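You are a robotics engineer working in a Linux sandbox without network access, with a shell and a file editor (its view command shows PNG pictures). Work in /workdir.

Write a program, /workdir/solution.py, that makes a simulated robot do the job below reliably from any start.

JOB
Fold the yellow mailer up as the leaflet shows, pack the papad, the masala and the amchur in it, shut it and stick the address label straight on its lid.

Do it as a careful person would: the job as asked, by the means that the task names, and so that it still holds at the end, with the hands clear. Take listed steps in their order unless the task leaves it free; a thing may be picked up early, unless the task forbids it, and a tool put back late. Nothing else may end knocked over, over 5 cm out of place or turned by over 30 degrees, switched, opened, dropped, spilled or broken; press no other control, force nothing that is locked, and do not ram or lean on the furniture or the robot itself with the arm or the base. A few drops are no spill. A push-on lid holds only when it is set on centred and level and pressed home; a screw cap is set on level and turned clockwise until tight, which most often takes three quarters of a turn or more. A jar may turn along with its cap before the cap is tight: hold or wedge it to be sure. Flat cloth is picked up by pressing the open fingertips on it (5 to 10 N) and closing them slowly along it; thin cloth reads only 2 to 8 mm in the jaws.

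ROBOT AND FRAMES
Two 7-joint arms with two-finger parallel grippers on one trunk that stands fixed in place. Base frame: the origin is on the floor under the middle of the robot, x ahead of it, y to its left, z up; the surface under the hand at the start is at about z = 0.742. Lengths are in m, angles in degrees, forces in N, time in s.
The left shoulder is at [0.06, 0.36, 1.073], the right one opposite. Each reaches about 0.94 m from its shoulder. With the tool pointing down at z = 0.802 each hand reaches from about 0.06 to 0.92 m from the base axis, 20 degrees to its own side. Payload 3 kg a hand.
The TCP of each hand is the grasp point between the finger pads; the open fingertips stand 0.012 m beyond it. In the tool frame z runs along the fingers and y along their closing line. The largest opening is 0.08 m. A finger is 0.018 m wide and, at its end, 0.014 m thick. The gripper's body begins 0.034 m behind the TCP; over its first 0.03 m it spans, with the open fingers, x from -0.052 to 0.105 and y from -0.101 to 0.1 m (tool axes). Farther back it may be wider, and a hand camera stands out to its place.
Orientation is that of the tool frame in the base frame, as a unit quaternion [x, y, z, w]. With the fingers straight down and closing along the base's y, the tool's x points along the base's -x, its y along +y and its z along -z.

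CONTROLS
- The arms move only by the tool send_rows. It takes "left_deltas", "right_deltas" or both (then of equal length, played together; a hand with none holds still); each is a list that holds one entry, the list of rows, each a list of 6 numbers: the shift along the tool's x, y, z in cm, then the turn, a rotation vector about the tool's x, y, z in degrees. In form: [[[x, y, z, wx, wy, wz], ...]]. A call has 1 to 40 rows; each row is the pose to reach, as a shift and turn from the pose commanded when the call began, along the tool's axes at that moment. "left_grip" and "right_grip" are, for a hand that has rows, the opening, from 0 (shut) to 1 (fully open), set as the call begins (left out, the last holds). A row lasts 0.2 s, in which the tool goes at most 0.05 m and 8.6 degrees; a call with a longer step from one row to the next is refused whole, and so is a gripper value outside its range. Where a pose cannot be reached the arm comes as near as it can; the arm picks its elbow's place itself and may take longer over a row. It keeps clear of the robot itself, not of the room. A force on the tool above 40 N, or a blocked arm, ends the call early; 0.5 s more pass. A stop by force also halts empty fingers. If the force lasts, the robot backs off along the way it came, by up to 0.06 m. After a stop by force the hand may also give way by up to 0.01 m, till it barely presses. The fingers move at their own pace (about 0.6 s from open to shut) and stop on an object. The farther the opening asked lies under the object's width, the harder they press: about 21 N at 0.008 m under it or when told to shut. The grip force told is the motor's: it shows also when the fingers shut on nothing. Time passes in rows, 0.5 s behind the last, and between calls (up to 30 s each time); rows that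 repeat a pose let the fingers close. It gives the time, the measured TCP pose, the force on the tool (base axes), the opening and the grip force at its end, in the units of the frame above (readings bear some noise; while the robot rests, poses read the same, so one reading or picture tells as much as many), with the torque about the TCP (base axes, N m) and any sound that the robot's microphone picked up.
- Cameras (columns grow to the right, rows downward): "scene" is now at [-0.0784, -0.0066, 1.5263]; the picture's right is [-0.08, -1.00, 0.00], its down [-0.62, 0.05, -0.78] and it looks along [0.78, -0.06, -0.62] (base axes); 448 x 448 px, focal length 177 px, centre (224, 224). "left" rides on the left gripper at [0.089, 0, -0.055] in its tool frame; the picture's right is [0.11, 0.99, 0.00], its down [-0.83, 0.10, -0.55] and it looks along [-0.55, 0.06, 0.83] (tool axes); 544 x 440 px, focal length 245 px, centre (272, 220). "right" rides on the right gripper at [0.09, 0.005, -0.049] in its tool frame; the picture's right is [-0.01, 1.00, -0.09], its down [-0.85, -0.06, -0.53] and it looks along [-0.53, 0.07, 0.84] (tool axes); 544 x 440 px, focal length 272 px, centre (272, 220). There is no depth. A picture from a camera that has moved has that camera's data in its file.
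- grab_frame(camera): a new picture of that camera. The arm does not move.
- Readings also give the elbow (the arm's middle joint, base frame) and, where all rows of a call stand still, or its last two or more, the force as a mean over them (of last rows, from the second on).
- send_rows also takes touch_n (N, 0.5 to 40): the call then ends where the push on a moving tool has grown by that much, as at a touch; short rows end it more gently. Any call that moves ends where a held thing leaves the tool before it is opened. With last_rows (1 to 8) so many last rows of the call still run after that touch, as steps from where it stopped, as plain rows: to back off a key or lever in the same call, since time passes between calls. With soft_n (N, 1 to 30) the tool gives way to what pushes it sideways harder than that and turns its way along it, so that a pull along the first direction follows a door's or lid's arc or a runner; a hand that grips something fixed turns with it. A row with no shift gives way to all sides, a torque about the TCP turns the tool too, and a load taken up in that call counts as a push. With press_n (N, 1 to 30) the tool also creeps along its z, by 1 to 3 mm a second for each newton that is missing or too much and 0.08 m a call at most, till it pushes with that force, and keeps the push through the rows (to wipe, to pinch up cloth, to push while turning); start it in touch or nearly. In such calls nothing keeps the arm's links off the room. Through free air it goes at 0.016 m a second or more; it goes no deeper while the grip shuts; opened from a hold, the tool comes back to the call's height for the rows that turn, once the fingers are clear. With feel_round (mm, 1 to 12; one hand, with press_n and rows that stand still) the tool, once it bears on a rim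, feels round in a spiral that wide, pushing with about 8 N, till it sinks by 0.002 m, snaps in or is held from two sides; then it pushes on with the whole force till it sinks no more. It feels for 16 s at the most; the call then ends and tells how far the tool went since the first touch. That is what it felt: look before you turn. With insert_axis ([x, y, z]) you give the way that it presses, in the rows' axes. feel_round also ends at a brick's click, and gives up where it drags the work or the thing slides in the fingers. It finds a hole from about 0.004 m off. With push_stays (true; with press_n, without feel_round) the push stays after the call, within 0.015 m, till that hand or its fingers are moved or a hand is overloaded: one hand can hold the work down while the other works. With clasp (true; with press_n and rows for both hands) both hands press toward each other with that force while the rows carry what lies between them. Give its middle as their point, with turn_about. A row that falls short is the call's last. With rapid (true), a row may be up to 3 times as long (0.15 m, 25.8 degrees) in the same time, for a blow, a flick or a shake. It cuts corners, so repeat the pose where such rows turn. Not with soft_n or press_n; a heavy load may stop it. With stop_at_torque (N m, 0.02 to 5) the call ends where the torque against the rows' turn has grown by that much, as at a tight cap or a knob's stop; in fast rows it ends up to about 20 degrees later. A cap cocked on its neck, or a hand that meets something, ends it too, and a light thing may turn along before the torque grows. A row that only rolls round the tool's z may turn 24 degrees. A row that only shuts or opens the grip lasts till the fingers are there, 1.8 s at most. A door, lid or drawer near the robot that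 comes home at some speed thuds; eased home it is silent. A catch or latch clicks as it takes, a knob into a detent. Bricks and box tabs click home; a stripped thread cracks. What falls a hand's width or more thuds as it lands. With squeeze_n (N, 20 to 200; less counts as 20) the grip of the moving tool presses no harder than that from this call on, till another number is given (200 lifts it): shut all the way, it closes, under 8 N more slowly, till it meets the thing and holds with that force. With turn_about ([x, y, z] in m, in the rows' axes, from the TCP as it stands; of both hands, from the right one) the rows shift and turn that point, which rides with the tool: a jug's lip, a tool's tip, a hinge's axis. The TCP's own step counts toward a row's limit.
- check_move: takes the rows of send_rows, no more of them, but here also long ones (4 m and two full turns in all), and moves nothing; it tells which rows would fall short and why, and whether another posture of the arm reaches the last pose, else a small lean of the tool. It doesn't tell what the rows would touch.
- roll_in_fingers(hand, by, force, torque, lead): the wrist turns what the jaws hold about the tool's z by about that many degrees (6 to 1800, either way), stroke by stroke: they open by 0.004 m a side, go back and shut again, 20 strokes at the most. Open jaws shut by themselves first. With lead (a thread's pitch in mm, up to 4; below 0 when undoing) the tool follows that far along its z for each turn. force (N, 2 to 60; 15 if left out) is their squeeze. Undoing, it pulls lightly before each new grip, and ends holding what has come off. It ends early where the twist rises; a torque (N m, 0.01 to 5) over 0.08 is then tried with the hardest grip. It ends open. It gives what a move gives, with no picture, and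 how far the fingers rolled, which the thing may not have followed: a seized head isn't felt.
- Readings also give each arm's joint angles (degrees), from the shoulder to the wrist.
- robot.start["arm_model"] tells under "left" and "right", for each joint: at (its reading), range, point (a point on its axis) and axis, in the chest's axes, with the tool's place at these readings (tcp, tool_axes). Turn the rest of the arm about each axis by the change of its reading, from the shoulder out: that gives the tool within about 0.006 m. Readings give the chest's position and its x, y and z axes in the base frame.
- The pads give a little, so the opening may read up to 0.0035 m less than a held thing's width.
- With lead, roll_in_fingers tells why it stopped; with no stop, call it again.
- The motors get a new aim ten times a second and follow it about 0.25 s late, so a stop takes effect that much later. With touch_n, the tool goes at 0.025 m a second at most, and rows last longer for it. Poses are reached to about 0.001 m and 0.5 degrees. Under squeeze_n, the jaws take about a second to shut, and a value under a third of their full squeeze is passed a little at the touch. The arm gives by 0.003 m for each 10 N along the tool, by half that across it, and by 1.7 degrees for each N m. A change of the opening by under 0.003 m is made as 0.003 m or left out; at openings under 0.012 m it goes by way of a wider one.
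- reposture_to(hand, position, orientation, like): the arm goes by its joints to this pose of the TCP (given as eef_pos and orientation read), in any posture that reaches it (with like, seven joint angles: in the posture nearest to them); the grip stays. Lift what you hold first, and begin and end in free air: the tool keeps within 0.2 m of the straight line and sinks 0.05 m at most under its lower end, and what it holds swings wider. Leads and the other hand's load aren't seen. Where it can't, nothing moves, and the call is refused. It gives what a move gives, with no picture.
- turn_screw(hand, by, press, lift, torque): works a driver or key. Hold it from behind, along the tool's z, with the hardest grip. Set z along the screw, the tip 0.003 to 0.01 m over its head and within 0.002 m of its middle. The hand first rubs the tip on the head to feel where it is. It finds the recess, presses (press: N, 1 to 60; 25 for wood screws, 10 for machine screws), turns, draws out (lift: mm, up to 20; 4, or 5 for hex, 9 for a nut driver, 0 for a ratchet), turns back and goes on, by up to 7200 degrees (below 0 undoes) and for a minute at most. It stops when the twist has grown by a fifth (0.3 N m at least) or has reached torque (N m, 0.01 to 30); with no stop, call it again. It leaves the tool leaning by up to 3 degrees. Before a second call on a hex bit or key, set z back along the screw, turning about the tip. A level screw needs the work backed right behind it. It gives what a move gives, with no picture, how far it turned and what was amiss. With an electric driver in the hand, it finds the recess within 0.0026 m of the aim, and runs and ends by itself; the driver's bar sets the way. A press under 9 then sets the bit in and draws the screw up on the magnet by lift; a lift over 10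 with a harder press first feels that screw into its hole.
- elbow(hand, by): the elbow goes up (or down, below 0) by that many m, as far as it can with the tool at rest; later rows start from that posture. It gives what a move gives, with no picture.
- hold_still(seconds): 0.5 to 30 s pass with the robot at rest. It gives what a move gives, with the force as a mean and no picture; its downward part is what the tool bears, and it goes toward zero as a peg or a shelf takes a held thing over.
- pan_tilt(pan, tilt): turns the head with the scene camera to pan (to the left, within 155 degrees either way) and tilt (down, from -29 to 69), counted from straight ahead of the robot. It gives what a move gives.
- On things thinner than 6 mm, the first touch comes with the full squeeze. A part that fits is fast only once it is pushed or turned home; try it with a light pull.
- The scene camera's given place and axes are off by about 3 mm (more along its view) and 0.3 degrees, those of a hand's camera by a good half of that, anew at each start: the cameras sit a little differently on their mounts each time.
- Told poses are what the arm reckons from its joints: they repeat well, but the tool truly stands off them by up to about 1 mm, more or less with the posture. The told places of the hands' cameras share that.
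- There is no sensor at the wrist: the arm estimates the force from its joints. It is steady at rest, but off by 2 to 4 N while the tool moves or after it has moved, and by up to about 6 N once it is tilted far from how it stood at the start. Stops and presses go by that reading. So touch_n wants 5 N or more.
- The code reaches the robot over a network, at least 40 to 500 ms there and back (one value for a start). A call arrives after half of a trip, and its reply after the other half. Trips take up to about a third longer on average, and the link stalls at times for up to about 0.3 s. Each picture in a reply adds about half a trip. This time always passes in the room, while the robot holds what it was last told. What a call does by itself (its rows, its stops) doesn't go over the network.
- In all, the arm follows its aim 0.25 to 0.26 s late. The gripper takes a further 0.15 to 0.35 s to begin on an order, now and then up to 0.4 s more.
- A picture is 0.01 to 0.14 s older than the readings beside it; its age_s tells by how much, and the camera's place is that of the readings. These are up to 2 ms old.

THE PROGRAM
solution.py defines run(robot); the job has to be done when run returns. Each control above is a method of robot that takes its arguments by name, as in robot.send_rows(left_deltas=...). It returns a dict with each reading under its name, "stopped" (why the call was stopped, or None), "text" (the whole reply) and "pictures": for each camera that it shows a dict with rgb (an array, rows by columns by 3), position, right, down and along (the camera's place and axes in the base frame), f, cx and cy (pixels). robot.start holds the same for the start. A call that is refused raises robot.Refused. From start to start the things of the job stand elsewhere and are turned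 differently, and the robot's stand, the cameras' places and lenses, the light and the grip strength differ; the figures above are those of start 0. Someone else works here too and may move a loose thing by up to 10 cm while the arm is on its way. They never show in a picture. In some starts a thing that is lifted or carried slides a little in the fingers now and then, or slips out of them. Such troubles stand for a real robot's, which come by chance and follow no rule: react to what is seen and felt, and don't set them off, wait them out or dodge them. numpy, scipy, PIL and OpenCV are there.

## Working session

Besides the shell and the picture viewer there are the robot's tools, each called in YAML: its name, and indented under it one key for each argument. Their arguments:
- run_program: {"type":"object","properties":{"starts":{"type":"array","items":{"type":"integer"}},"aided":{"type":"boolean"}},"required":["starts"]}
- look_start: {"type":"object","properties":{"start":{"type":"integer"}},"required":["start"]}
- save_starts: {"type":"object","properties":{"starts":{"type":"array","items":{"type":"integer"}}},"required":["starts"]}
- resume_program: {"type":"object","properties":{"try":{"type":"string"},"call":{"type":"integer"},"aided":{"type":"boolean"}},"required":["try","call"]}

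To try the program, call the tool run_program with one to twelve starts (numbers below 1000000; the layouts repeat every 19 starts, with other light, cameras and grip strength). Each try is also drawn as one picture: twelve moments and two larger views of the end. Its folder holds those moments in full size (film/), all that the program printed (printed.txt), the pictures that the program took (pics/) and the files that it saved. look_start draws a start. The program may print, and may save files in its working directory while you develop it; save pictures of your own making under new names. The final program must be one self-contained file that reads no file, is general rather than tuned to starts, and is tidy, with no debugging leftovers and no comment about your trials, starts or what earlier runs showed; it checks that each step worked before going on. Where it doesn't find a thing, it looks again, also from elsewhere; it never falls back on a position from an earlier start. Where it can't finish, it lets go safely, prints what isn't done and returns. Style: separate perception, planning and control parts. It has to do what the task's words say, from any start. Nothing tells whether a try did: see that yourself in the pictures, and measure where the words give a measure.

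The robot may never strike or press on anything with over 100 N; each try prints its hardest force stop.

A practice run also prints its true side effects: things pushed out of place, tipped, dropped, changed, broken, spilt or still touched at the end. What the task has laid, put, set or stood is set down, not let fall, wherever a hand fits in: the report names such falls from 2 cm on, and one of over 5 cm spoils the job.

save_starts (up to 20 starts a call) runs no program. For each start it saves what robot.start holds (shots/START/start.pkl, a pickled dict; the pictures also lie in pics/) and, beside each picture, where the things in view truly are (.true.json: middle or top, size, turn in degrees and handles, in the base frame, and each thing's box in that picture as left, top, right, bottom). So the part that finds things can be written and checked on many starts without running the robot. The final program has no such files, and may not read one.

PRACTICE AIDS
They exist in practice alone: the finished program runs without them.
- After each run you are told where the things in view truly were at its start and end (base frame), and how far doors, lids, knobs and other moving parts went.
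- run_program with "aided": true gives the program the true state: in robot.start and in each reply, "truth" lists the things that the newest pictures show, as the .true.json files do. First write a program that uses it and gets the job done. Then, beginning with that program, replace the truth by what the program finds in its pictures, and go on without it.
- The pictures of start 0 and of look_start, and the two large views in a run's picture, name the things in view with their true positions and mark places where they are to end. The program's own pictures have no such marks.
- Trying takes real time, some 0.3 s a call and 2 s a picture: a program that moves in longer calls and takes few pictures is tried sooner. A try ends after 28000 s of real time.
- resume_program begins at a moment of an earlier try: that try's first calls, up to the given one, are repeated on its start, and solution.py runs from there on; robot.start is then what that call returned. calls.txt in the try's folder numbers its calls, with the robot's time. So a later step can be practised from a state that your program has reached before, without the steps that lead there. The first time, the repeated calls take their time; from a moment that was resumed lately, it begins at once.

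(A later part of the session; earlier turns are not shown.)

```bash
cd /workdir && sed -n 330,610p src/f_job.py
```

```text
        self.arms.wait(11)
        self.go('left', [back_pose(box, angle) for angle in range(146, 57, -8)])
        self.nudge('left', -0.1, 0.01)
        self.nudge('right', z=0.09)
        self.go('left', raised(standby_pose(box, 'left'), 0.04))

    def swing_ear(self, hand, wall):
        box, s = self.box, SIGN[hand]
        first = ear_pose(box, hand, wall, -12)
        beside = nudged(box, first, u=s * 0.045, z=0.025)
        self.go(hand, [beside, first], JAWS)
        self.go(hand, [ear_pose(box, hand, wall, angle) for angle in (*np.linspace(-5, 61, 10), *range(70, 141, 10))])
        self.arms.wait(8)
        self.go(hand, [ear_pose(box, hand, wall, angle) for angle in range(126, 65, -12)])
        self.go(hand, [nudged(box, self.arms.aim[hand], u=s * 0.07, z=0.01), beside])

    def fold_ear(self, hand, wall):
        box = self.ready(left=0. if hand == 'left' else ELBOW_OUT)
        if hand == 'left':
            self.press('right', panel_hold(box, 'right'), 0.064, 25, 0.07)
            self.swing_ear(hand, wall)
            self.nudge('right', z=0.1)
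        elif wall == 'back':
            pose = crease_hold(box, 'left')
            way = [nudged(box, pose, v=-0.012, z=0.085), nudged(box, pose, v=-0.008, z=0.012)]
            self.go('left', way)
            self.press('left', pose, force=25, over=0.004)
            self.swing_ear(hand, wall)
            self.go('left', way[::-1] + [standby_pose(box, 'left')])
        else:
            self.hold_wall('left', 0.03)
            self.swing_ear(hand, wall)
            self.leave_wall('left')
        self.go(hand, standby_pose(box, hand))

    def roll_side(self, hand):
        """Raises a side wall and rolls it over the ears, till its tabs click into the floor."""
        s, holder = SIGN[hand], OTHER[hand]
        self.hold_wall(holder, self.ready(left=0. if hand == 'left' else ELBOW_OUT).length / 2 - 0.028)
        box = self.track()
        hinge = box.length / 2
        z = self.feel_table(hand, side_pose(box, hand, hinge, bite=-0.007), SIDE_OPENING)
        hinge -= self.feel_edge(hand, lambda bite: raised(side_pose(box, hand, hinge, bite=bite), z))
        first, *strokes = side_strokes(box, hand, hinge)
        for stroke in [[raised(pose, z) for pose in first]] + strokes:
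            self.go(hand, stroke)
        self.go(hand, at(box, (s * (hinge - 0.0115), SIDE_V, box.height - 0.032)), 0.028, step=0.002, hold=2)
        clicked = self.arms.heard
        if box.get(holder + '_outer') < 45:
            self.nudge(holder, v=0.005, step=0.002)
        else:
            self.leave_wall(holder)
        if not (clicked or self.lock(hand, s * (hinge - RIM / 2))):
            self.go(hand, sum(strokes[1:], [])[::-1], SIDE_OPENING)
            raise Failed(f'the {hand} wall does not click home')
        u = box.to_local(self.arms.pose(hand)[:3])[0] - s * 0.005
        self.go(hand, lock_pose(box, hand, u, 0.006), 0.036)
        self.go(hand, lock_pose(box, hand, u, 0.075))
        self.leave_wall(holder)
        self.go(hand, standby_pose(box, hand), JAWS)

    def clicks(self, hand, pose, **options):
        """Presses toward a pose, as far as the force limit allows, and listens."""
        with contextlib.suppress(Failed):
            self.go(hand, pose, **options)
        return self.arms.heard

    def lock(self, hand, u):
        """Pinches the double wall, then presses its rim down with the palm while the fingers loosely guide it.

        Friction lets the tabs go only a little way each time, so both are repeated. Returns whether they clicked.
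        """
        box, arms = self.box, self.arms
        for opening in (0.0132, 0.0136, 0.013, 0.014, 0.0132, 0.0146, 0.0128, 0.0138, 0.0134, 0.015):
            if self.clicks(hand, lock_pose(box, hand, u, 0.013), opening=0, step=0.002, hold=6):
                return True
            u, pinched = box.to_local(arms.pose(hand)[:3])[0], arms.opening(hand)
            if pinched < 0.0055:
                break
            self.go(hand, lock_pose(box, hand, u, 0.013), max(opening, pinched + 0.0035), hold=4)
            for lean in (10, 12, 10, 12, 13, 14):
                if (self.clicks(hand, lock_pose(box, hand, u, 0.005, lean), step=0.003, swing=2)
                        or pinched < 0.0115 and self.clicks(hand, lock_pose(box, hand, u, -0.0065, lean), step=0.0015, hold=3)):
                    return True
                if pinched >= 0.0115 or arms.squeeze(hand) > 12:
                    break
            self.jaws(hand, arms.opening(hand) + 0.005)
            self.go(hand, lock_pose(box, hand, u, 0.013), step=0.004, swing=3)
        return False

    # ---- Packing and shutting

    def pack(self, name):
        hand, index = packing_hand(self.box, self.cartons[name]), list(CARTONS).index(name)
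        s, box = SIGN[hand], self.ready()
        self.go(OTHER[hand], nudged(box, standby_pose(box, OTHER[hand]), u=-s * 0.06))
        self.go(hand, [raised(pose, 0.08) for pose in way_round(box, self.room, hand, grip_pose(self.cartons[name], hand))[:0:-1]])
        way = way_round(box, self.room, hand, self.take(name, hand))
        self.go(hand, way + [packing_pose(box, GRIP_BACK, s * 0.18, box.height + 0.035, -0.05)])
        box = self.track()
        places = plan_packing(box, [self.cartons[key].width for key in CARTONS], index)
        u = places[0][0]
        self.go(hand, [packing_pose(box, GRIP_BACK, *place)
                       for place in ((u, box.height + 0.035, -0.02), (u, box.height + 0.012), places[0])])
        if places[1:]:
            self.go(hand, [packing_pose(box, GRIP_BACK, *place) for place in places[1:]], step=0.008)
        self.let_go(hand, self.cartons[name].width + 0.005)
        u = places[-1][0]
        self.cartons[name] = self.cartons[name].but(**dict(zip('xy', box.to_base((u, 0, 0)))))
        self.go(hand, [packing_pose(box, GRIP_BACK, *place) for place in ((u, box.height + 0.02), (u, box.height + 0.05, -0.02))])
        self.go(hand, standby_pose(box, hand), JAWS)

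    def fold_wing(self, hand):
        s, holder = SIGN[hand], OTHER[hand]
        self.ready(*((0., 0.) if hand == 'left' else (0.2, ELBOW_OUT)))
        self.hold_wall(holder, 0.035, 18)
        box = self.track()
        first = wing_pose(box, hand, 0, 0.012)
        self.go(hand, [nudged(box, first, u=s * 0.035), first], JAWS)
        self.go(hand, [wing_pose(box, hand, angle) for angle in (*range(0, 40, 8), *range(40, 131, 10), 138, 143, 147, 151, 155)])
        self.arms.wait(9)
        self.go(hand, [wing_pose(box, hand, angle) for angle in range(126, 65, -12)])
        self.nudge(hand, u=s * 0.05)
        self.leave_wall(holder)
        self.go(hand, standby_pose(box, hand))

    def fold_flap(self):
        self.hold_wall('left', self.ready(left=0.2).length / 2 - 0.022, 14)
        box = self.track()
        first = flap_pose(box, 2, 0, 0.03)
        self.go('right', [nudged(box, first, u=0.14), first, flap_pose(box, 2, 0, 0.005)], 0)
        self.go('right', flap_pose(box, 2, 0, -0.003), step=0.002)
        self.go('right', flap_way(box, (2, 0, -0.003), (15, 4, -0.004), (12, 25, -0.004), (5, 50, -0.004),
                                  (12, 78, -0.002), (28, 133, 0)))
        self.arms.wait(9)
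        self.go('right', flap_way(box, (28, 133, 0), (20, 80, 0), (18, 60, 0.015)))
        self.nudge('right', z=0.03)
        self.leave_wall('left')

    def tuck(self):
        box = self.ready()
        self.go('right', [nudged(box, knee_pose(box, 9, 76, 0.056), u=u, z=z) for u, z in ((0.2, 0.03), (0, 0.03), (0, 0.003))],
                0.056)
        self.go('right', [knee_pose(box, 9 + more / 4, 76 + more, 0.056) for more in range(5, 45, 6)])
        self.go('right', knee_pose(box, 23, 120, 0.04), 0.04, step=0.002, hold=2)
        self.go('right', [knee_pose(box, lid, 120, 0.04) for lid in (*range(28, 61, 4), 63, 66)])
        self.go('right', tuck_way(box, 0.04), step=0.003, swing=3)
        self.nudge('right', v=-0.002, z=0.06)
        self.jaws('right', 0)
        shut = at(box, (0, 0.02 - box.width / 2, box.height + 0.002), 90)
        self.go('right', [raised(shut, 0.006), shut], step=0.004)
        self.arms.wait(4)
        self.nudge('right', z=0.08)
        self.box = box.but(flap=90)

    # ---- Labelling

    def turn_box(self):
        change = plan_turning(self.arms.models['right'], self.box, self.room)
        if change:
            self.slide(partial(turning_poses, self.box, change))
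            self.box = self.box.but(yaw=self.box.yaw + 0.8 * change)
            self.watch()

    def take_label(self):
        """Peels the label off its feeder by the end that stands out."""
        box, arms, views = self.ready(), self.arms, []
        for twist in (-35, 35):
            self.go('right', carton_watch_pose(self.label.origin, 'right', twist, 0.12))
            views.append(arms.look('right'))
        label, fit = fit_label(views, self.label, (8, 5, 3, 2, 1.3, 1))
        if fit < 0.6:
            self.label = max(find_label(views, self.room.table), (self.label, 0.6), key=lambda found: found[1])[0]
            raise Failed('the label is not where it was')
        cost, self.roll, (high, before, grip, lifted), taking = plan_label(arms.models['right'], label, box, self.room)
        if math.isinf(cost):
            raise Failed('the label is out of reach')
        self.nudge('right', z=0.06)
        upright = arms.aim['right'], arms.joints('right')
        arms.reposture('right', high, taking)
        self.go('right', [before, grip], 0.028)
        with contextlib.suppress(Failed):       # the jolt as the label comes away may count as an overload
            self.go('right', [raised(grip, z) for z in (0, 0.002, 0.006)], 0, hold=2)
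        self.go('right', lifted, 0, step=0.015)
        arms.carrier = 'right'
        arms.reposture('right', *upright)
        if fit_label([arms.look('right')], label)[1] > 0.7:
            arms.carrier = None
            raise Failed('the label stayed on its feeder')
        self.go('right', self.watch_pose('right'))

    def lay_label(self):
        """Lays the label's far end on the lid, and holds it there with the left hand while the right lets go."""
        box, arms = self.box, self.arms
        high, low, *way = label_lay_way(box, self.roll)
        arms.reposture('right', high, plan_laying(arms.models['right'], box, self.room, self.roll)[1])
        self.go('left', [at(box, (-0.2, 0, 0.14), -110), nudged(box, dab_pose(box, 0.05, 0.05, 18), u=-0.1)], 0)
        self.go('right', low)
        if np.linalg.norm(self.track().origin - box.origin) > 0.006:
            raise Failed('the mailer has moved')
        held, fit = find_held_label(self.views[0].within(*label_frame(box, low)), LABEL_GRIP)
        correction = label_correction(box, low, held) * (fit > 0.6 and abs(held.yaw) > 4)
        self.go('right', way + correction)
        self.go('left', [dab_pose(box, 0.03, 0.03, 20), dab_pose(box, 0.022, 0.008, 20)])
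        self.go('left', dab_pose(box, 0.022, 0, 20), step=0.002)
        arms.carrier = None
        for pose, step, hold in zip(label_leave_way(box, self.roll), (0.003, 0.0015, 0.003, 0.03), (3, 0, 0, 0)):
            with contextlib.suppress(Failed):
                self.go('right', pose + correction, 0.006, step=step, hold=hold)

    def press_label(self):
        box = self.box
        self.unwind('right')
        for v in np.linspace(0.028, -0.028, 5):
            self.go('left', [raised(self.arms.aim['left'], 0.012), dab_pose(box, v, 0.012), dab_pose(box, v, 0.003)], 0.012)
            self.go('left', dab_pose(box, v, -0.003), step=0.002)
        self.go('left', [dab_pose(box, 0, 0.05), at(box, (-0.2, 0, 0.14), -140)])

    # ---- The whole job

    def withdraw(self):
        """Lifts the hands off the work, first the one that moved last while the other still holds it down."""
        level = (self.box or USUAL_BLANK).z + 0.27
        for hands, most in ((self.arms.moved, 0.07), (HANDS, 0.12)):
            poses = {hand: self.arms.aim[hand] for hand in hands}
            with contextlib.suppress(Failed):
                self.arms.move({hand: raised(pose, np.clip(level - pose[2], 0, most)) for hand, pose in poses.items()}, step=0.015)
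        for hand in HANDS * (self.station is not None):
            try:
                self.go(hand, self.watch_pose(hand), JAWS)
            except Failed:
                with contextlib.suppress(Failed):
                    self.unwind(hand)

    def attempt(self, title, step, worked=None):
        """Does a step till `worked` says that it has. Steps without such a check fail by themselves."""
        for _ in range(TRIES):
            try:
                self.troubled = False
                step()
                if worked is None:
                    return
            except Failed as error:
                self.troubled = True
                print(f'While trying to {title}: {error}')
                self.withdraw()
            with contextlib.suppress(Failed):
                if worked is not None and worked():
                    return
        raise GaveUp(title)

    def steps(self):
        """The steps in the leaflet's order: what each does, the action, and its check."""
        yield 'find the things', self.survey
        yield 'make room', self.make_room
        yield 'slide the mailer into reach', self.drag
        yield 'fold up the front wall', self.fold_front, partial(self.folded, front=82)
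        yield 'fold up the back wall', self.fold_back, partial(self.folded, back=82, lid=4)
        for hand, wall in itertools.product(HANDS[::-1], ('back', 'front')):
            yield (f'fold in the {hand} {wall} ear', partial(self.fold_ear, hand, wall),
                   partial(self.folded, 14, **{f'{hand}_{wall}_ear': 81}))
        for hand in HANDS:
            yield f'roll the {hand} wall over', partial(self.roll_side, hand), partial(self.rolled, hand)
        for name in CARTONS:
            yield f'pack the {name}', partial(self.pack, name), partial(self.packed, name)
        for hand in HANDS[::-1]:
            yield f'fold in the {hand} wing', partial(self.fold_wing, hand), partial(self.folded, **{hand + '_wing': 91})
        yield 'fold the flap', self.fold_flap, partial(self.folded, 16, flap=76, lid=9)
        yield 'shut the lid', self.tuck, partial(self.folded, 5, lid=90)
        yield 'turn the box for labelling', self.turn_box
        yield 'take the label', self.take_label, lambda: self.arms.carrier
        yield 'lay the label on the lid', self.lay_label
        yield 'press the label on straight', self.press_label, self.labelled
```

```bash
cd /workdir && ls dev tmp | head -120; cat dev/mk.sh; cat dev/x_job.py; cat dev/ed.py; cat dev/dry2.py; cat dev/dry_stubs.py
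```

```text
dev:
base.py
calls.py
clear.py
data.py
dry.py
dry2.py
dry_stubs.py
e1.py
e2.py
e3.py
ed.py
fitc.py
fitc2.py
inhand.py
kin.py
last.sh
lg.sh
lib.py
mk.sh
model.py
mont.py
moves.py
opt_ear.py
opt_ear2.py
raw.py
scan.py
seq.py
seq1.py
seq2.py
spy.py
surv.py
trk.py
trkeval.py
x.py
x_job.py
x_label.py

tmp:
a.png
b.png
bd.pkl
cal.pkl
dry
g.py
k.py
lay.py
o1
o1.txt
o2
o2.txt
opt_ear.py
opt_ear2.py
opt_ear3.py
ov0.png
ov1.png
plan0.pkl
plan1.pkl
plan10.pkl
plan11.pkl
plan12.pkl
plan13.pkl
plan14.pkl
plan15.pkl
plan16.pkl
plan17.pkl
plan18.pkl
plan2.pkl
plan3.pkl
plan4.pkl
plan40.43,0.3,-105.pkl
plan40.44,0.16,-85.pkl
plan40.44,0.22,-95.pkl
plan40.46,0.12,-75.pkl
plan5.pkl
plan6.pkl
plan7.pkl
plan8.pkl
plan9.pkl
pq.py
rec.pkl
rec_x.py
room.pkl
scan.py
self.pkl
st.py
st2.py
sv.py
t.py
t1.py
t2.py
t3.py
t4.py
t5.py
t6.py
tk.py
u.py
x1.py
#!/bin/bash
# mk.sh TRUTH FIRST LAST FROM
cd /workdir; (cat src/[a-f]_*.py dev/spy.py; echo "TRUTH,FIRST,LAST,FROM=${1:-0},${2:-0},${3:-99},'$4'"; cat dev/x_job.py $X) > solution.py; python3 -m py_compile solution.py
ANGLE={'front wall':'front','back wall':'back','lid':'lid','tuck flap':'flap'}
for h_ in HANDS: ANGLE.update({f'{h_} {a}':f'{h_}_{b}' for a,b in (('outer wall','outer'),('wall top','rim'),('inner wall','inner'),('front ear','front_ear'),('back ear','back_ear'),('lid wing','wing'))})
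def short(k): return ''.join(w[0] for w in k.split('_')) if '_' in k else k[:2]
_fm=follow_mailer
def follow_mailer(*a):
    global Q
    b,Q=_fm(*a); return b,Q
_fh=find_held_label
def find_held_label(*a):
    b,q=_fh(*a); log(f'  held label {b.x*1000:.1f} {b.y*1000:.1f} {b.yaw:.1f} q{q:.2f}'); return b,q
class Dev(Job):
    def labelled(s):
        r=super().labelled(); l,q=fit_label(s.views[:2],label_place(s.box)); log('  label',(s.box.to_local(l.origin)*1000).round(1),f'{wrap(l.yaw-s.box.yaw):.1f} q{q:.2f}',r); return r
    def track(s,**e):
        prior=s.box; n=s.robot.n
        try: super().track(**e)
        finally:
            with open('tracks.pkl','ab') as f: pickle.dump((n,s.robot.n,vars(prior),e,vars(s.box),{k:v.copy() for k,v in s.arms.mounts.items()}),f)
        T=s.robot.T; b=s.box
        if 'yellow mailer' in T:
            m=T['yellow mailer']; t=b.but(x=m['centre'][0],y=m['centre'][1],yaw=m['yaw'],**{ANGLE[k]:T[k]['now'] for k in ANGLE if k in T and T[k]['n']>n})
            d=(b.to_local(t.origin)*1000)[:2]
            log(f'[{s.robot.n}]',sys._getframe(1).f_code.co_name,f'{d[0]:.1f},{d[1]:.1f},{wrap(t.yaw-b.yaw):.1f} q{Q:.2f}',*(['tilt',m['tilt']] if m['tilt'] else []),*[f'{short(k)}={t.get(k):.0f}/{b.get(k):.0f}' for k in t.angles if k in e or abs(t.get(k)-b.get(k))>4])
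            if TRUTH: s.box=t
        else:
            d=(prior.to_local(b.origin)*1000)[:2]
            log(f'[{s.robot.n}]',sys._getframe(1).f_code.co_name,f'moved {d[0]:.1f},{d[1]:.1f},{wrap(b.yaw-prior.yaw):.1f} q{Q:.2f}',*[f'{short(k)}={b.get(k):.0f}' for k in b.angles if k in e or abs(prior.get(k)-b.get(k))>4])
        return s.box
    def feel_edge(s,*a):
        r=super().feel_edge(*a); log(f'  edge {r*1000:.1f}'); return r
    def feel_table(s,*a):
        r=super().feel_table(*a); log(f'  table {r*1000:.1f}'); return r
    def save(s,i):
        if s.box: pickle.dump(dict(box=vars(s.box),room=[vars(b) for b in vars(s.room).values()],label=vars(s.label),cartons={k:vars(c) for k,c in s.cartons.items()},mounts=s.arms.mounts,station=s.station,roll=s.roll,carrier=s.arms.carrier),open(f'state{i}.pkl','wb'))
    def restore(s,f):
        d=pickle.load(open(f,'rb')); s.box=Mailer(**d['box']); s.room=Room(*[Block(**b) for b in d['room']]); s.label=Block(**d['label']); s.cartons={k:Block(**c) for k,c in d['cartons'].items()}; s.station=d['station']; s.roll=d.get('roll'); s.arms.carrier=d.get('carrier')
        for k in d['mounts']: s.arms.mounts[k][:]=d['mounts'][k]
def last_box(run,call):
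    f=open(f'/workdir/runs/{run}/tracks.pkl','rb'); b=None
    try:
        while 1:
            t=pickle.load(f)
            if t[1]<=call: b=t[4]
    except EOFError: return Mailer(**b)
def run(robot):
    import traceback
    robot=Spy(robot); job=Dev(robot)
    if FIRST: job.restore(f'/workdir/runs/{FROM}/state{FIRST}.pkl')
    try:
        if 'custom' in globals(): return custom(job)
        for i,a in list(enumerate(job.steps()))[FIRST:LAST]:
            job.save(i); log(f'== {i} @{robot.n} t={job.arms.reply["time"]:.0f}',getattr(a[1],'func',a[1]).__name__); job.attempt(*a)
        job.save(i+1); log(f'== {i+1} @{robot.n} t={job.arms.reply["time"]:.0f} END')
    except (Failed,GaveUp) as e: log('FAILED',e)
    except Exception: log(traceback.format_exc())
def sub(f,*pairs):
    f='/workdir/src/'+[x for x in __import__('os').listdir('/workdir/src') if x.startswith(f)][0]; s=open(f).read()
    for a,b in zip(pairs[::2],pairs[1::2]):
        if isinstance(a,tuple): i=s.index(a[0]); j=s.index(a[1],i) if a[1] else len(s); s=s[:i]+b+s[j:]
        else: assert s.count(a)==1,(a,s.count(a)); s=s.replace(a,b)
    open(f,'w').write(s)
"""dry run of the new code: dry2.py starts..."""
exec(open('/workdir/dev/lib.py').read())
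for f in sorted(glob.glob('/workdir/src/[ef]_*.py')): exec(compile(open(f).read(),f,'exec'))
import kin
def slab_gap(slabs,P):
    out={}
    for k,(o,half) in slabs.items():
        n=unit(half); e=np.roll(o,-1,0)-o; w=unit(np.cross(e,n)); side=((P[:,None]-o)*w).sum(-1).max(1)
        out[k]=np.hypot(np.maximum(side,0),np.maximum(np.abs((P-o[0])@n)-0.0015,0)).min()
    return out
class Fake:
    class Refused(Exception): pass
    def __init__(s,n):
        s.start=start(n); s.j={h:np.array(s.start[h+'_joint angles']) for h in HANDS}
        s.p={h:(np.array(s.start[h+'_eef_pos']),Rotation.from_quat(s.start[h+'_orientation']).as_matrix()) for h in HANDS}
        s.w={h:0.08 for h in HANDS}; s.n=s.t=0; s.bad={}
    def reply(s):
        r={'stopped':None,'time':s.t,'heard':1,'chest position':s.start['chest position']}
        for h in HANDS: r.update({h+'_eef_pos':s.p[h][0],h+'_orientation':Rotation.from_matrix(s.p[h][1]).as_quat(),h+'_force':[0,0,25],h+'_gripper_width':s.w[h],h+'_joint angles':s.j[h]})
        return r
    def hold_still(s,seconds): s.t+=seconds; return s.reply()
    def pan_tilt(s,**k): return s.reply()
    def grab_frame(s,camera): return s.start
    def reposture_to(s,hand,position,orientation,like):
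        s.p[hand]=np.array(position),Rotation.from_quat(orientation).as_matrix(); s.j[hand]=np.array(like); return s.reply()
    def note(s,k,v):
        f=sys._getframe(2); w=[]
        while f.f_code.co_name!='attempt' and f.f_back: w.append(f); f=f.f_back
        f=w[-1]; d=s.bad.setdefault(f'{f.f_code.co_name}+{f.f_lineno-f.f_code.co_firstlineno}',{}); d[k]=min(d.get(k,999),round(v))
    def send_rows(s,**a):
        s.n+=1; hs=[h for h in HANDS if h+'_deltas' in a]; p0=dict(s.p); N=len(a[hs[0]+'_deltas'][0]); s.t+=N*0.2+0.8; job=s.job
        for h in hs: s.w[h]=0.04 if a.get('squeeze_n')==20 else a.get(h+'_grip',s.w[h]/0.08)*0.08
        slabs={k:v for k,v in job.box.slabs().items() if v[0][:,2].max()>job.box.z+0.02}
        for i in range(N):
            for h in hs:
                row=np.array(a[h+'_deltas'][0][i]); p,R=p0[h]; s.p[h]=(p+R@row[:3]/100,R@Rotation.from_rotvec(np.radians(row[3:])).as_matrix())
                j,e=kin.ik(h,s.j[h],*s.p[h],it=30)
                if e>0.002: s.note(h[0]+' REACH',-e*1000)
                else: s.j[h]=j
                rg=np.array(kin.AM[h]['range']); m=np.minimum(s.j[h]-rg[:,0],rg[:,1]-s.j[h])
                if m.min()<3: s.note(f'{h[0]} j{m.argmin()+1}',m.min())
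            if i%2==0 or i==N-1:
                parts={h:kin.parts(h,s.j[h],s.w[h]) for h in HANDS}
                if np.linalg.norm(s.p['left'][0]-s.p['right'][0])<0.4:
                    d=kin.pairs(parts['left'],parts['right']); k=min(d,key=d.get)
                    if d[k]<0.012: s.note('-'.join(k),d[k]*1000)
                for h in hs:
                    B=hand_balls(pose_of(*s.p[h],0),s.w[h]); g=room_gap(job.room,B)
                    if g<0.005: s.note(h[0]+' room',g*1000)
                    for name,(P,r) in (parts[h].items() if os.environ.get('CARD') else ()):
                        if name=='fing' and (a[h+'_deltas'][0][i]==a[h+'_deltas'][0][i-1] or np.linalg.norm(np.subtract(a[h+'_deltas'][0][i],a[h+'_deltas'][0][max(i-1,0)])[:3])<2.0) or name[:2] in('l5','l6'): continue
                        for k,g in slab_gap(slabs,P).items():
                            if g-r<(0.008 if name=='fing' else 0.002): s.note(f'{h[0]} {name}/{k}',(g-r)*1000)
        f=sys._getframe(1); w=[]
        while f.f_code.co_name!='attempt' and f.f_back: w.append(f); f=f.f_back
        if os.environ.get('J') and os.environ['J'] in w[-1].f_code.co_name: print(*[f'{f.f_code.co_name}+{f.f_lineno-f.f_code.co_firstlineno}' for f in w[-2:]],*[h[0]+str(s.j[h].round().astype(int).tolist()) for h in hs])
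        return s.reply()
class Dry(Job):
    def attempt(s,title,step,worked=None):
        step()
        if worked: worked()
    def packed(s,name): s.watch()
    def survey(s):
        n=s.n; s.box=Mailer(**pickle.load(open('/workdir/tmp/cal.pkl','rb'))[n][0]); tb,lf,fd,s.label=[Block(**b) for b in pickle.load(open('/workdir/tmp/room.pkl','rb'))[n]]; s.room=Room(tb,lf,fd)
        s.cartons={k:tblock(truth(n)[k]) for k in CARTONS}; c=s.box.origin
        s.arms.move({h:np.array([min(c[0],0.6),c[1]-SIGN[h]*0.35,c[2]+0.26,0,15,0]) for h in HANDS})
    def track(s,**e): s.box=s.box.but(**e); s.views=[s.arms.look('left')]; return s.box
    def find_carton(s,name,hand): s.go(hand,carton_watch_pose(s.cartons[name].origin,hand,0,0.14),JAWS); return s.cartons[name]
    def feel_edge(s,hand,f): s.go(hand,f(0)); return 0
exec(open('/workdir/dev/dry_stubs.py').read())
_pl=plan_layout
def plan_layout(box,room,cartons):
    f=f'/workdir/tmp/plan{n}'+os.environ.get('ST','')+'.pkl'
    if not os.path.exists(f): c,s,m=_pl(box,room,cartons); pickle.dump((c,s,[(a,b,vars(p)) for a,b,p in m]),open(f,'wb'))
    c,s,m=pickle.load(open(f,'rb')); return c,s,[(a,b,Block(**p)) for a,b,p in m]
exec(os.environ.get('SET',''))
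if os.environ.get('ST'): plan_stations=lambda *a:(np.array([eval(os.environ['ST'])],float),np.array([0.]))
for n in map(int,sys.argv[1:]):
    r=Fake(n); job=r.job=Dry(r); job.n=n
    try:
        for a in job.steps(): job.attempt(*a)
    except Failed as e: print('FAILED',e)
    M={}
    for k,d in r.bad.items():
        for a,b in d.items(): e=M.setdefault(k.split('+')[0].replace('fold_',''),{}); a='arm' if '-' in a and not os.environ.get('V') else a; e[a]=min(e.get(a,(999,)),(b,k.split('+')[1]))
    print(n,np.round(job.station,2).tolist(),' | '.join(k+': '+', '.join(f'{a} {b}@{c}' for a,(b,c) in d.items()) for k,d in M.items()))
def fit_carton(v,c): return c,1
def fit_edges(m,*a,**k): return m,{'a':[1]*99}
def fit_label(views,label,*a): return label,(len(views)>1)*1
def find_held_label(view,ahead): return Block(0,ahead,0,0,1,1,1),1
```

```bash
cd /workdir && cat tmp/sv.py; echo ------; cat tmp/st.py; echo ------; cat tmp/st2.py; echo ------; cat tmp/tk.py; echo -----; cat dev/lib.py; cat dev/spy.py; cat dev/lg.sh
```

```text
exec(open('/workdir/dev/lib.py').read())
USUAL_BLANK = Mailer(0, 0, 0.742, 0, 0.178, 0.107, 0.058)
BLANK_SPREADS = dict(x=0.03, y=0.03, yaw=8, length=0.015, width=0.006, height=0.005)
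_s=start(0); ARMS={h:ArmModel(_s['arm_model'][h],_s['chest position']) for h in HANDS}
d='/workdir/runs/'+sys.argv[1].replace('_','_start'); V=load(d)[:10]; wide=V[1:4]; T=V[9].T
for v in V: v.robot=np.vstack([v.robot]+[ARMS[h].balls(np.array(v.raw[h+'_joint angles'])) for h in HANDS])
m=T['yellow mailer']; tb=Mailer(*m['centre'][:2],m['foot_top_z'][0],m['yaw'],*m['size'][:2],0.058)
box, fit = max((find_blank(view, USUAL_BLANK, BLANK_SPREADS) for view in wide), key=lambda found: found[1])
box, found = fit_edges(box, dict(BLANK_SPREADS, z=0.01), wide, blank_edge)
box, found = fit_edges(box.but(z=tb.z), BLANK_SPREADS, V[1:], blank_edge, mounts=CAMERAS); print(diff(box,tb),quality(found))
table=find_table(wide[:2],box); print(table)
label,fit=find_label(wide[:2],table); print(label,fit,T['address label']['centre'],T['address label']['yaw'])
room=Room(table,find_leaflet(wide,table),feeder_under(label)); print(room.leaflet)
C=find_cartons(wide[:2],table,(room.leaflet,room.feeder))
for k in CARTONS: print(k,diff(C[k],tblock(T[k])) if k in C else None, hue_of(carton_colour(wide[0],tblock(T[k]))))
------
exec(open('/workdir/dev/lib.py').read())
ims=[]
for n in map(int,sys.argv[1:]):
    box=Mailer(**pickle.load(open('/workdir/tmp/cal.pkl','rb'))[n][0]); tb,lf,fd,label=[Block(**b) for b in pickle.load(open('/workdir/tmp/room.pkl','rb'))[n]]; room=Room(tb,lf,fd)
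    cartons={k:tblock(truth(n)[k]) for k in CARTONS}
    S,c=plan_stations(box,room,cartons); s=S[0]; b=box.but(x=s[0],y=s[1],yaw=s[2],front=82,back=82); W=working_poses(b)
    g=[room_gap(room,hand_balls(p,o)) for _,p,o in W]; dist={h:[np.linalg.norm(wrist_of(p)[:2]-shoulder(h)) for w,p,_ in W if w==h] for h in HANDS}
    print(n,s.round(2),f'cost {c[0]:.1f}','gap',[(int(i),round(g[i]*1000)) for i in np.argsort(g)[:3]],'blank',round(room_gap(room,set_out(s,blank_balls(box,True)))*1000),*[f'{h[0]} {min(d):.2f}-{max(d):.2f}' for h,d in dist.items()],'edge',round(-tb.gap(b.corners()).max()*1000))
    im=np.full((440,520,3),255,'u1'); px=lambda p:np.int32(np.c_[260-p[...,1]*400,470-p[...,0]*400])
    for B in (tb,lf,fd,*cartons.values()): cv2.polylines(im,[px(B.corners())],1,(0,0,0))
    for o,_ in replace(b,angles={}).slabs().values(): cv2.polylines(im,[px(o)],1,(0,180,255))
    for i in np.argsort(g)[:4]:
        for q in hand_balls(*W[i][1:])[:12]: cv2.circle(im,tuple(px(q[None])[0].tolist()),int(q[3]*400),(255,0,0))
    ims.append(im)
sheet(ims[:3],3)
------
exec(open('/workdir/dev/lib.py').read())
np.set_printoptions(suppress=True)
n=int(sys.argv[1])
box=Mailer(**pickle.load(open('/workdir/tmp/cal.pkl','rb'))[n][0]); tb,lf,fd,label=[Block(**b) for b in pickle.load(open('/workdir/tmp/room.pkl','rb'))[n]]; room=Room(tb,lf,fd)
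box=box.but(x=0,y=0,yaw=0,front=82,back=82); W=working_poses(box)
spots=tb.to_base(lift(plane_grid((-0.35,-0.26),(0.2,-0.05),0.01),0)).reshape(-1,3)[:,:2]
for yaw in range(-115,-44,10):
    P=lift(spots,yaw); g=room_gap(room,set_out(P,work_balls(box)))
    pressed=[tip_of(panel_hold(box,'right'))+(0,v,0) for v in (-0.04,0.04)]+[(-box.length/2-0.07,0,0)]
    e=-tb.gap(set_out(P,np.vstack([box.corners(),pressed]))).max(1)
    D={h:np.linalg.norm(set_out(P,np.array([wrist_of(p) if w==h else (np.nan,)*3 for w,p,_ in W]))[...,:2]-shoulder(h),axis=-1) for h in HANDS}
    near=np.minimum(*[np.nanmin(D[h],1) for h in HANDS]); ok=(g>0.012)&(e>0.015); i=np.argmax(near*ok)
    print(P[i].round(2),ok[i],f'g{g[i]*1000:.0f} e{e[i]*1000:.0f}',*[f'{h[0]} {[(int(k),round(float(D[h][i][k]),2)) for k in np.argsort(D[h][i])[:4]]} {np.nanmax(D[h][i]):.2f}' for h in HANDS])
------
exec(open('/workdir/dev/lib.py').read())
for d in sorted(glob.glob('/workdir/runs/07[12]_start*'))[int(sys.argv[1])::2]:
    fs=sorted(glob.glob(d+'/state*.pkl'))
    if not fs: continue
    S=pickle.load(open(d+'/state1.pkl','rb'))
    try: V=load(d,S['mounts'])
    except Exception as e: print(d,e); continue
    o=[]
    for f,a,b in zip(V,V[1:],V[2:]):
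        if f.where[0].startswith('find_carton') and a.where[0].startswith('take+') and b.where[0].startswith('take+'):
            tip=tip_of(b.poses[b.camera]); k=min([k for k in CARTONS if k in f.T],key=lambda k:np.linalg.norm(np.array(f.T[k]['centre'])[:2]-tip[:2])); g=tblock(f.T[k]).but(height=CARTON_HEIGHT,z=S['box']['z'])
            c,q=fit_carton([a,b],g); l,q1=fit_carton([b],c); t=tblock(b.T[k])
            o.append(f'{k[0]}{q*100:.0f}/{q1*100:.0f} d{np.linalg.norm(l.origin-c.origin)*1000:.0f} e{np.linalg.norm((t.origin-c.origin)[:2])*1000:.0f};')
    for v in V:
        if v.camera=='left' and len(v.where)>1 and v.where[1].startswith('lay_label') or v.camera=='left' and 'lay_label' in str(v.where):
            box=Mailer(**pickle.load(open(d+'/state20.pkl','rb'))['box']); tip,ax=label_frame(box,v.poses['right'])
            for p in (0,-4,-8):
                h,q=find_held_label(v.within(tip,ax@turn((p,0,0))),LABEL_GRIP); o.append(f'L{h.x*1000:.0f},{h.y*1000:.0f},{h.yaw:.1f}q{q*100:.0f}')
    print(d[-11:],*o)
-----
import sys,glob,time; sys.path.insert(0,'/workdir/dev')
from data import *
for f in sorted(glob.glob('/workdir/src/[a-d]_*.py')): exec(compile(open(f).read(),f,'exec'))
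def true_mailer(n):
    m=truth(n)['yellow mailer']; return Mailer(*m['centre'][:2],m['foot_top_z'][0],m['yaw'],*m['size'][:2],HS[n]/1000)
def diff(a,b): return ' '.join(f'{k[0]}{(getattr(a,k)-getattr(b,k))*1000:+.1f}' for k in ('x','y','z','length','width','height'))+f' yaw{wrap(a.yaw-b.yaw):+.1f}'
def draw(view,models,scale=2,tone=None,rot=True,spacing=0.005):
    im=cv2.resize(view.rgb[:,:,::-1],None,fx=scale,fy=scale,interpolation=cv2.INTER_CUBIC).clip(0,255).astype('u1')
    for m in models:
        c=Contour(m,view,spacing)
        if not len(c.start): continue
        at=c.pixels(slab_corners(m)); w=c.match(slab_corners(m),tone,1)[3] if tone else np.ones(len(at))
        for p,k in zip(at,w): cv2.circle(im,tuple(np.int32(np.round((p+0.5)*scale-0.5))),1,(255,255,0) if k>0.4 else (255,0,255),-1)
    return im if view.camera=='scene' or not rot else im[::-1,::-1].copy()
def sheet(ims,cols,f='/workdir/tmp/a.png'):
    H=max(i.shape[0] for i in ims);W=max(i.shape[1] for i in ims); M=np.zeros((-(-len(ims)//cols)*H,cols*W,3),np.uint8)
    for k,i in enumerate(ims): M[k//cols*H:k//cols*H+i.shape[0],k%cols*W:k%cols*W+i.shape[1]]=i if i.ndim==3 else i[...,None]
    cv2.imwrite(f,M)
def load(d,mounts=None):
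    """views of a run, each with .raw (last reading) and .T (truth so far)"""
    mounts={c:np.zeros(6) for c in ('left','right','scene')} if mounts is None else mounts
    fs=sorted([f for f in glob.glob(d+'/pics/*.png') if '/000_' not in f],key=lambda f:int(os.path.basename(f).split('_')[0])); out=[]; T={}
    for l in open(d+'/raw.jsonl'):
        r=json.loads(l); fresh={t['name'].replace('yellow mailer ',''):t for t in r.get('truth',[])}; T={**T,**fresh}
        if 'left_eef_pos' in r: last=r
        if r['call']=='grab_frame' and fs:
            f=fs.pop(0); c=f[:-4].split('_')[-1]
            poses={h:pose_of(np.array(last[h+'_eef_pos']),Rotation.from_quat(last[h+'_orientation']).as_matrix(),0) for h in HANDS}
            v=View(c,pic(f),mounts[c],np.vstack([hand_balls(poses[h],last[h+'_gripper_width']) for h in HANDS])); v.raw=last; v.T=T; v.fresh=fresh; v.where=r['where']; v.n=r['n']; v.poses=poses; out.append(v)
    return out
def survey_dir(n): return glob.glob(f'/workdir/runs/06[123]_start{n}')[0]
def tblock(t): return Block(*t['centre'][:2],t['foot_top_z'][0],t['yaw'],*t['size'])
def surveyed(n):
    m,k=pickle.load(open('/workdir/tmp/cal.pkl','rb'))[n]; return Mailer(**m),load(survey_dir(n),k)

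# ---- development only
import json, pickle, sys
def log(*a):
    with open('log.txt', 'a') as f: print(*a, file=f)
_print=print
def print(*a,**k):
    if k: return _print(*a,**k)
    log('!!',*[str(x)[:130] for x in a])
class Spy:
    def __init__(s, robot):
        s.r = robot; s.start = robot.start; s.Refused = robot.Refused; s.n = 0; s.T = {}; s.see(s.start)
    def see(s, r):
        s.fresh = set()
        for t in r.get('truth', []):
            k = t['name'].replace('yellow mailer ', ''); s.T[k] = {**t, 'n': s.n}; s.fresh.add(k)
    def __getattr__(s, name):
        def call(**k):
            s.n += 1; r = getattr(s.r, name)(**k); s.see(r)
            f = sys._getframe(1); where = []
            while f and f.f_code.co_name != 'run':
                if f.f_code.co_name not in ('move', 'go', 'look', '<listcomp>', 'nudge', 'jaws', 'attempt'): where.append(f'{f.f_code.co_name}+{f.f_lineno-f.f_code.co_firstlineno}')
                f = f.f_back
            with open('raw.jsonl', 'a') as f: f.write(json.dumps({'n': s.n, 'call': name, 'where': where, **{a: v for a, v in r.items() if a not in ('pictures', 'text')}}) + '\n')
            if r.get('stopped'): log(f'[{s.n}] STOP', where[:2], r['stopped'][8:75])
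            for a, v in r.items():
                if 'out of reach' in a or a in ('heard',): log(f'[{s.n}] ##', where[:2], a[:24], str(v)[:150])
            return r
        return call
    def block(s, name):
        t = s.T[name]; return Block(*t['centre'][:2], t['foot_top_z'][0], t['yaw'], *t['size'])
#!/bin/bash
# lg.sh RUN START [maxlines]: only the noteworthy log lines
python3 - "$@" <<'P'
import sys,re
L=open(f'/workdir/runs/{sys.argv[1]}_start{sys.argv[2]}/log.txt').read().split('\n'); head=None; o=[]; last=None
for l in L:
    if l.startswith('=='): head=l; 
    big=False; m=re.search(r'\] \w+ (?:moved )?(-?[\d.]+),(-?[\d.]+),(-?[\d.]+)',l)
    if m: big=max(abs(float(x)) for x in m.groups())>float(sys.argv[4] if len(sys.argv)>4 else 6)
    if ('!!' in l or 'STOP' in l and 'survey' not in l or '##' in l or 'FAILED' in l or big or 'END' in l or 'tilt' in l or 'Error' in l or 'File' in l):
        l=re.sub(r"hand out of reach, row \d+ \(row \d+:","REACH",l).replace("'","").replace('the force on the tool','F')[:125]; k=re.sub(r'[-\d.]+','',l)[:45]
        if k==last: continue
        last=k
        if head and head!=l: o.append(head)
        head=None; o.append(l)
print('---',sys.argv[2]); print('\n'.join(o[:int(sys.argv[3]) if len(sys.argv)>3 else 25]))
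P
```

```bash
cd /workdir && cp -r src /workdir/src_bak_072 && ls runs | tail -15 && ls shots | head -50
```

```text
071_start4
071_start6
071_start9
072_start13
072_start2
072_start25
072_start26
072_start27
072_start29
072_start31
072_start33
072_start35
072_start37
072_start4
072_start41
0
1
10
11
12
13
14
15
16
17
18
2
3
4
5
6
7
8
9
```

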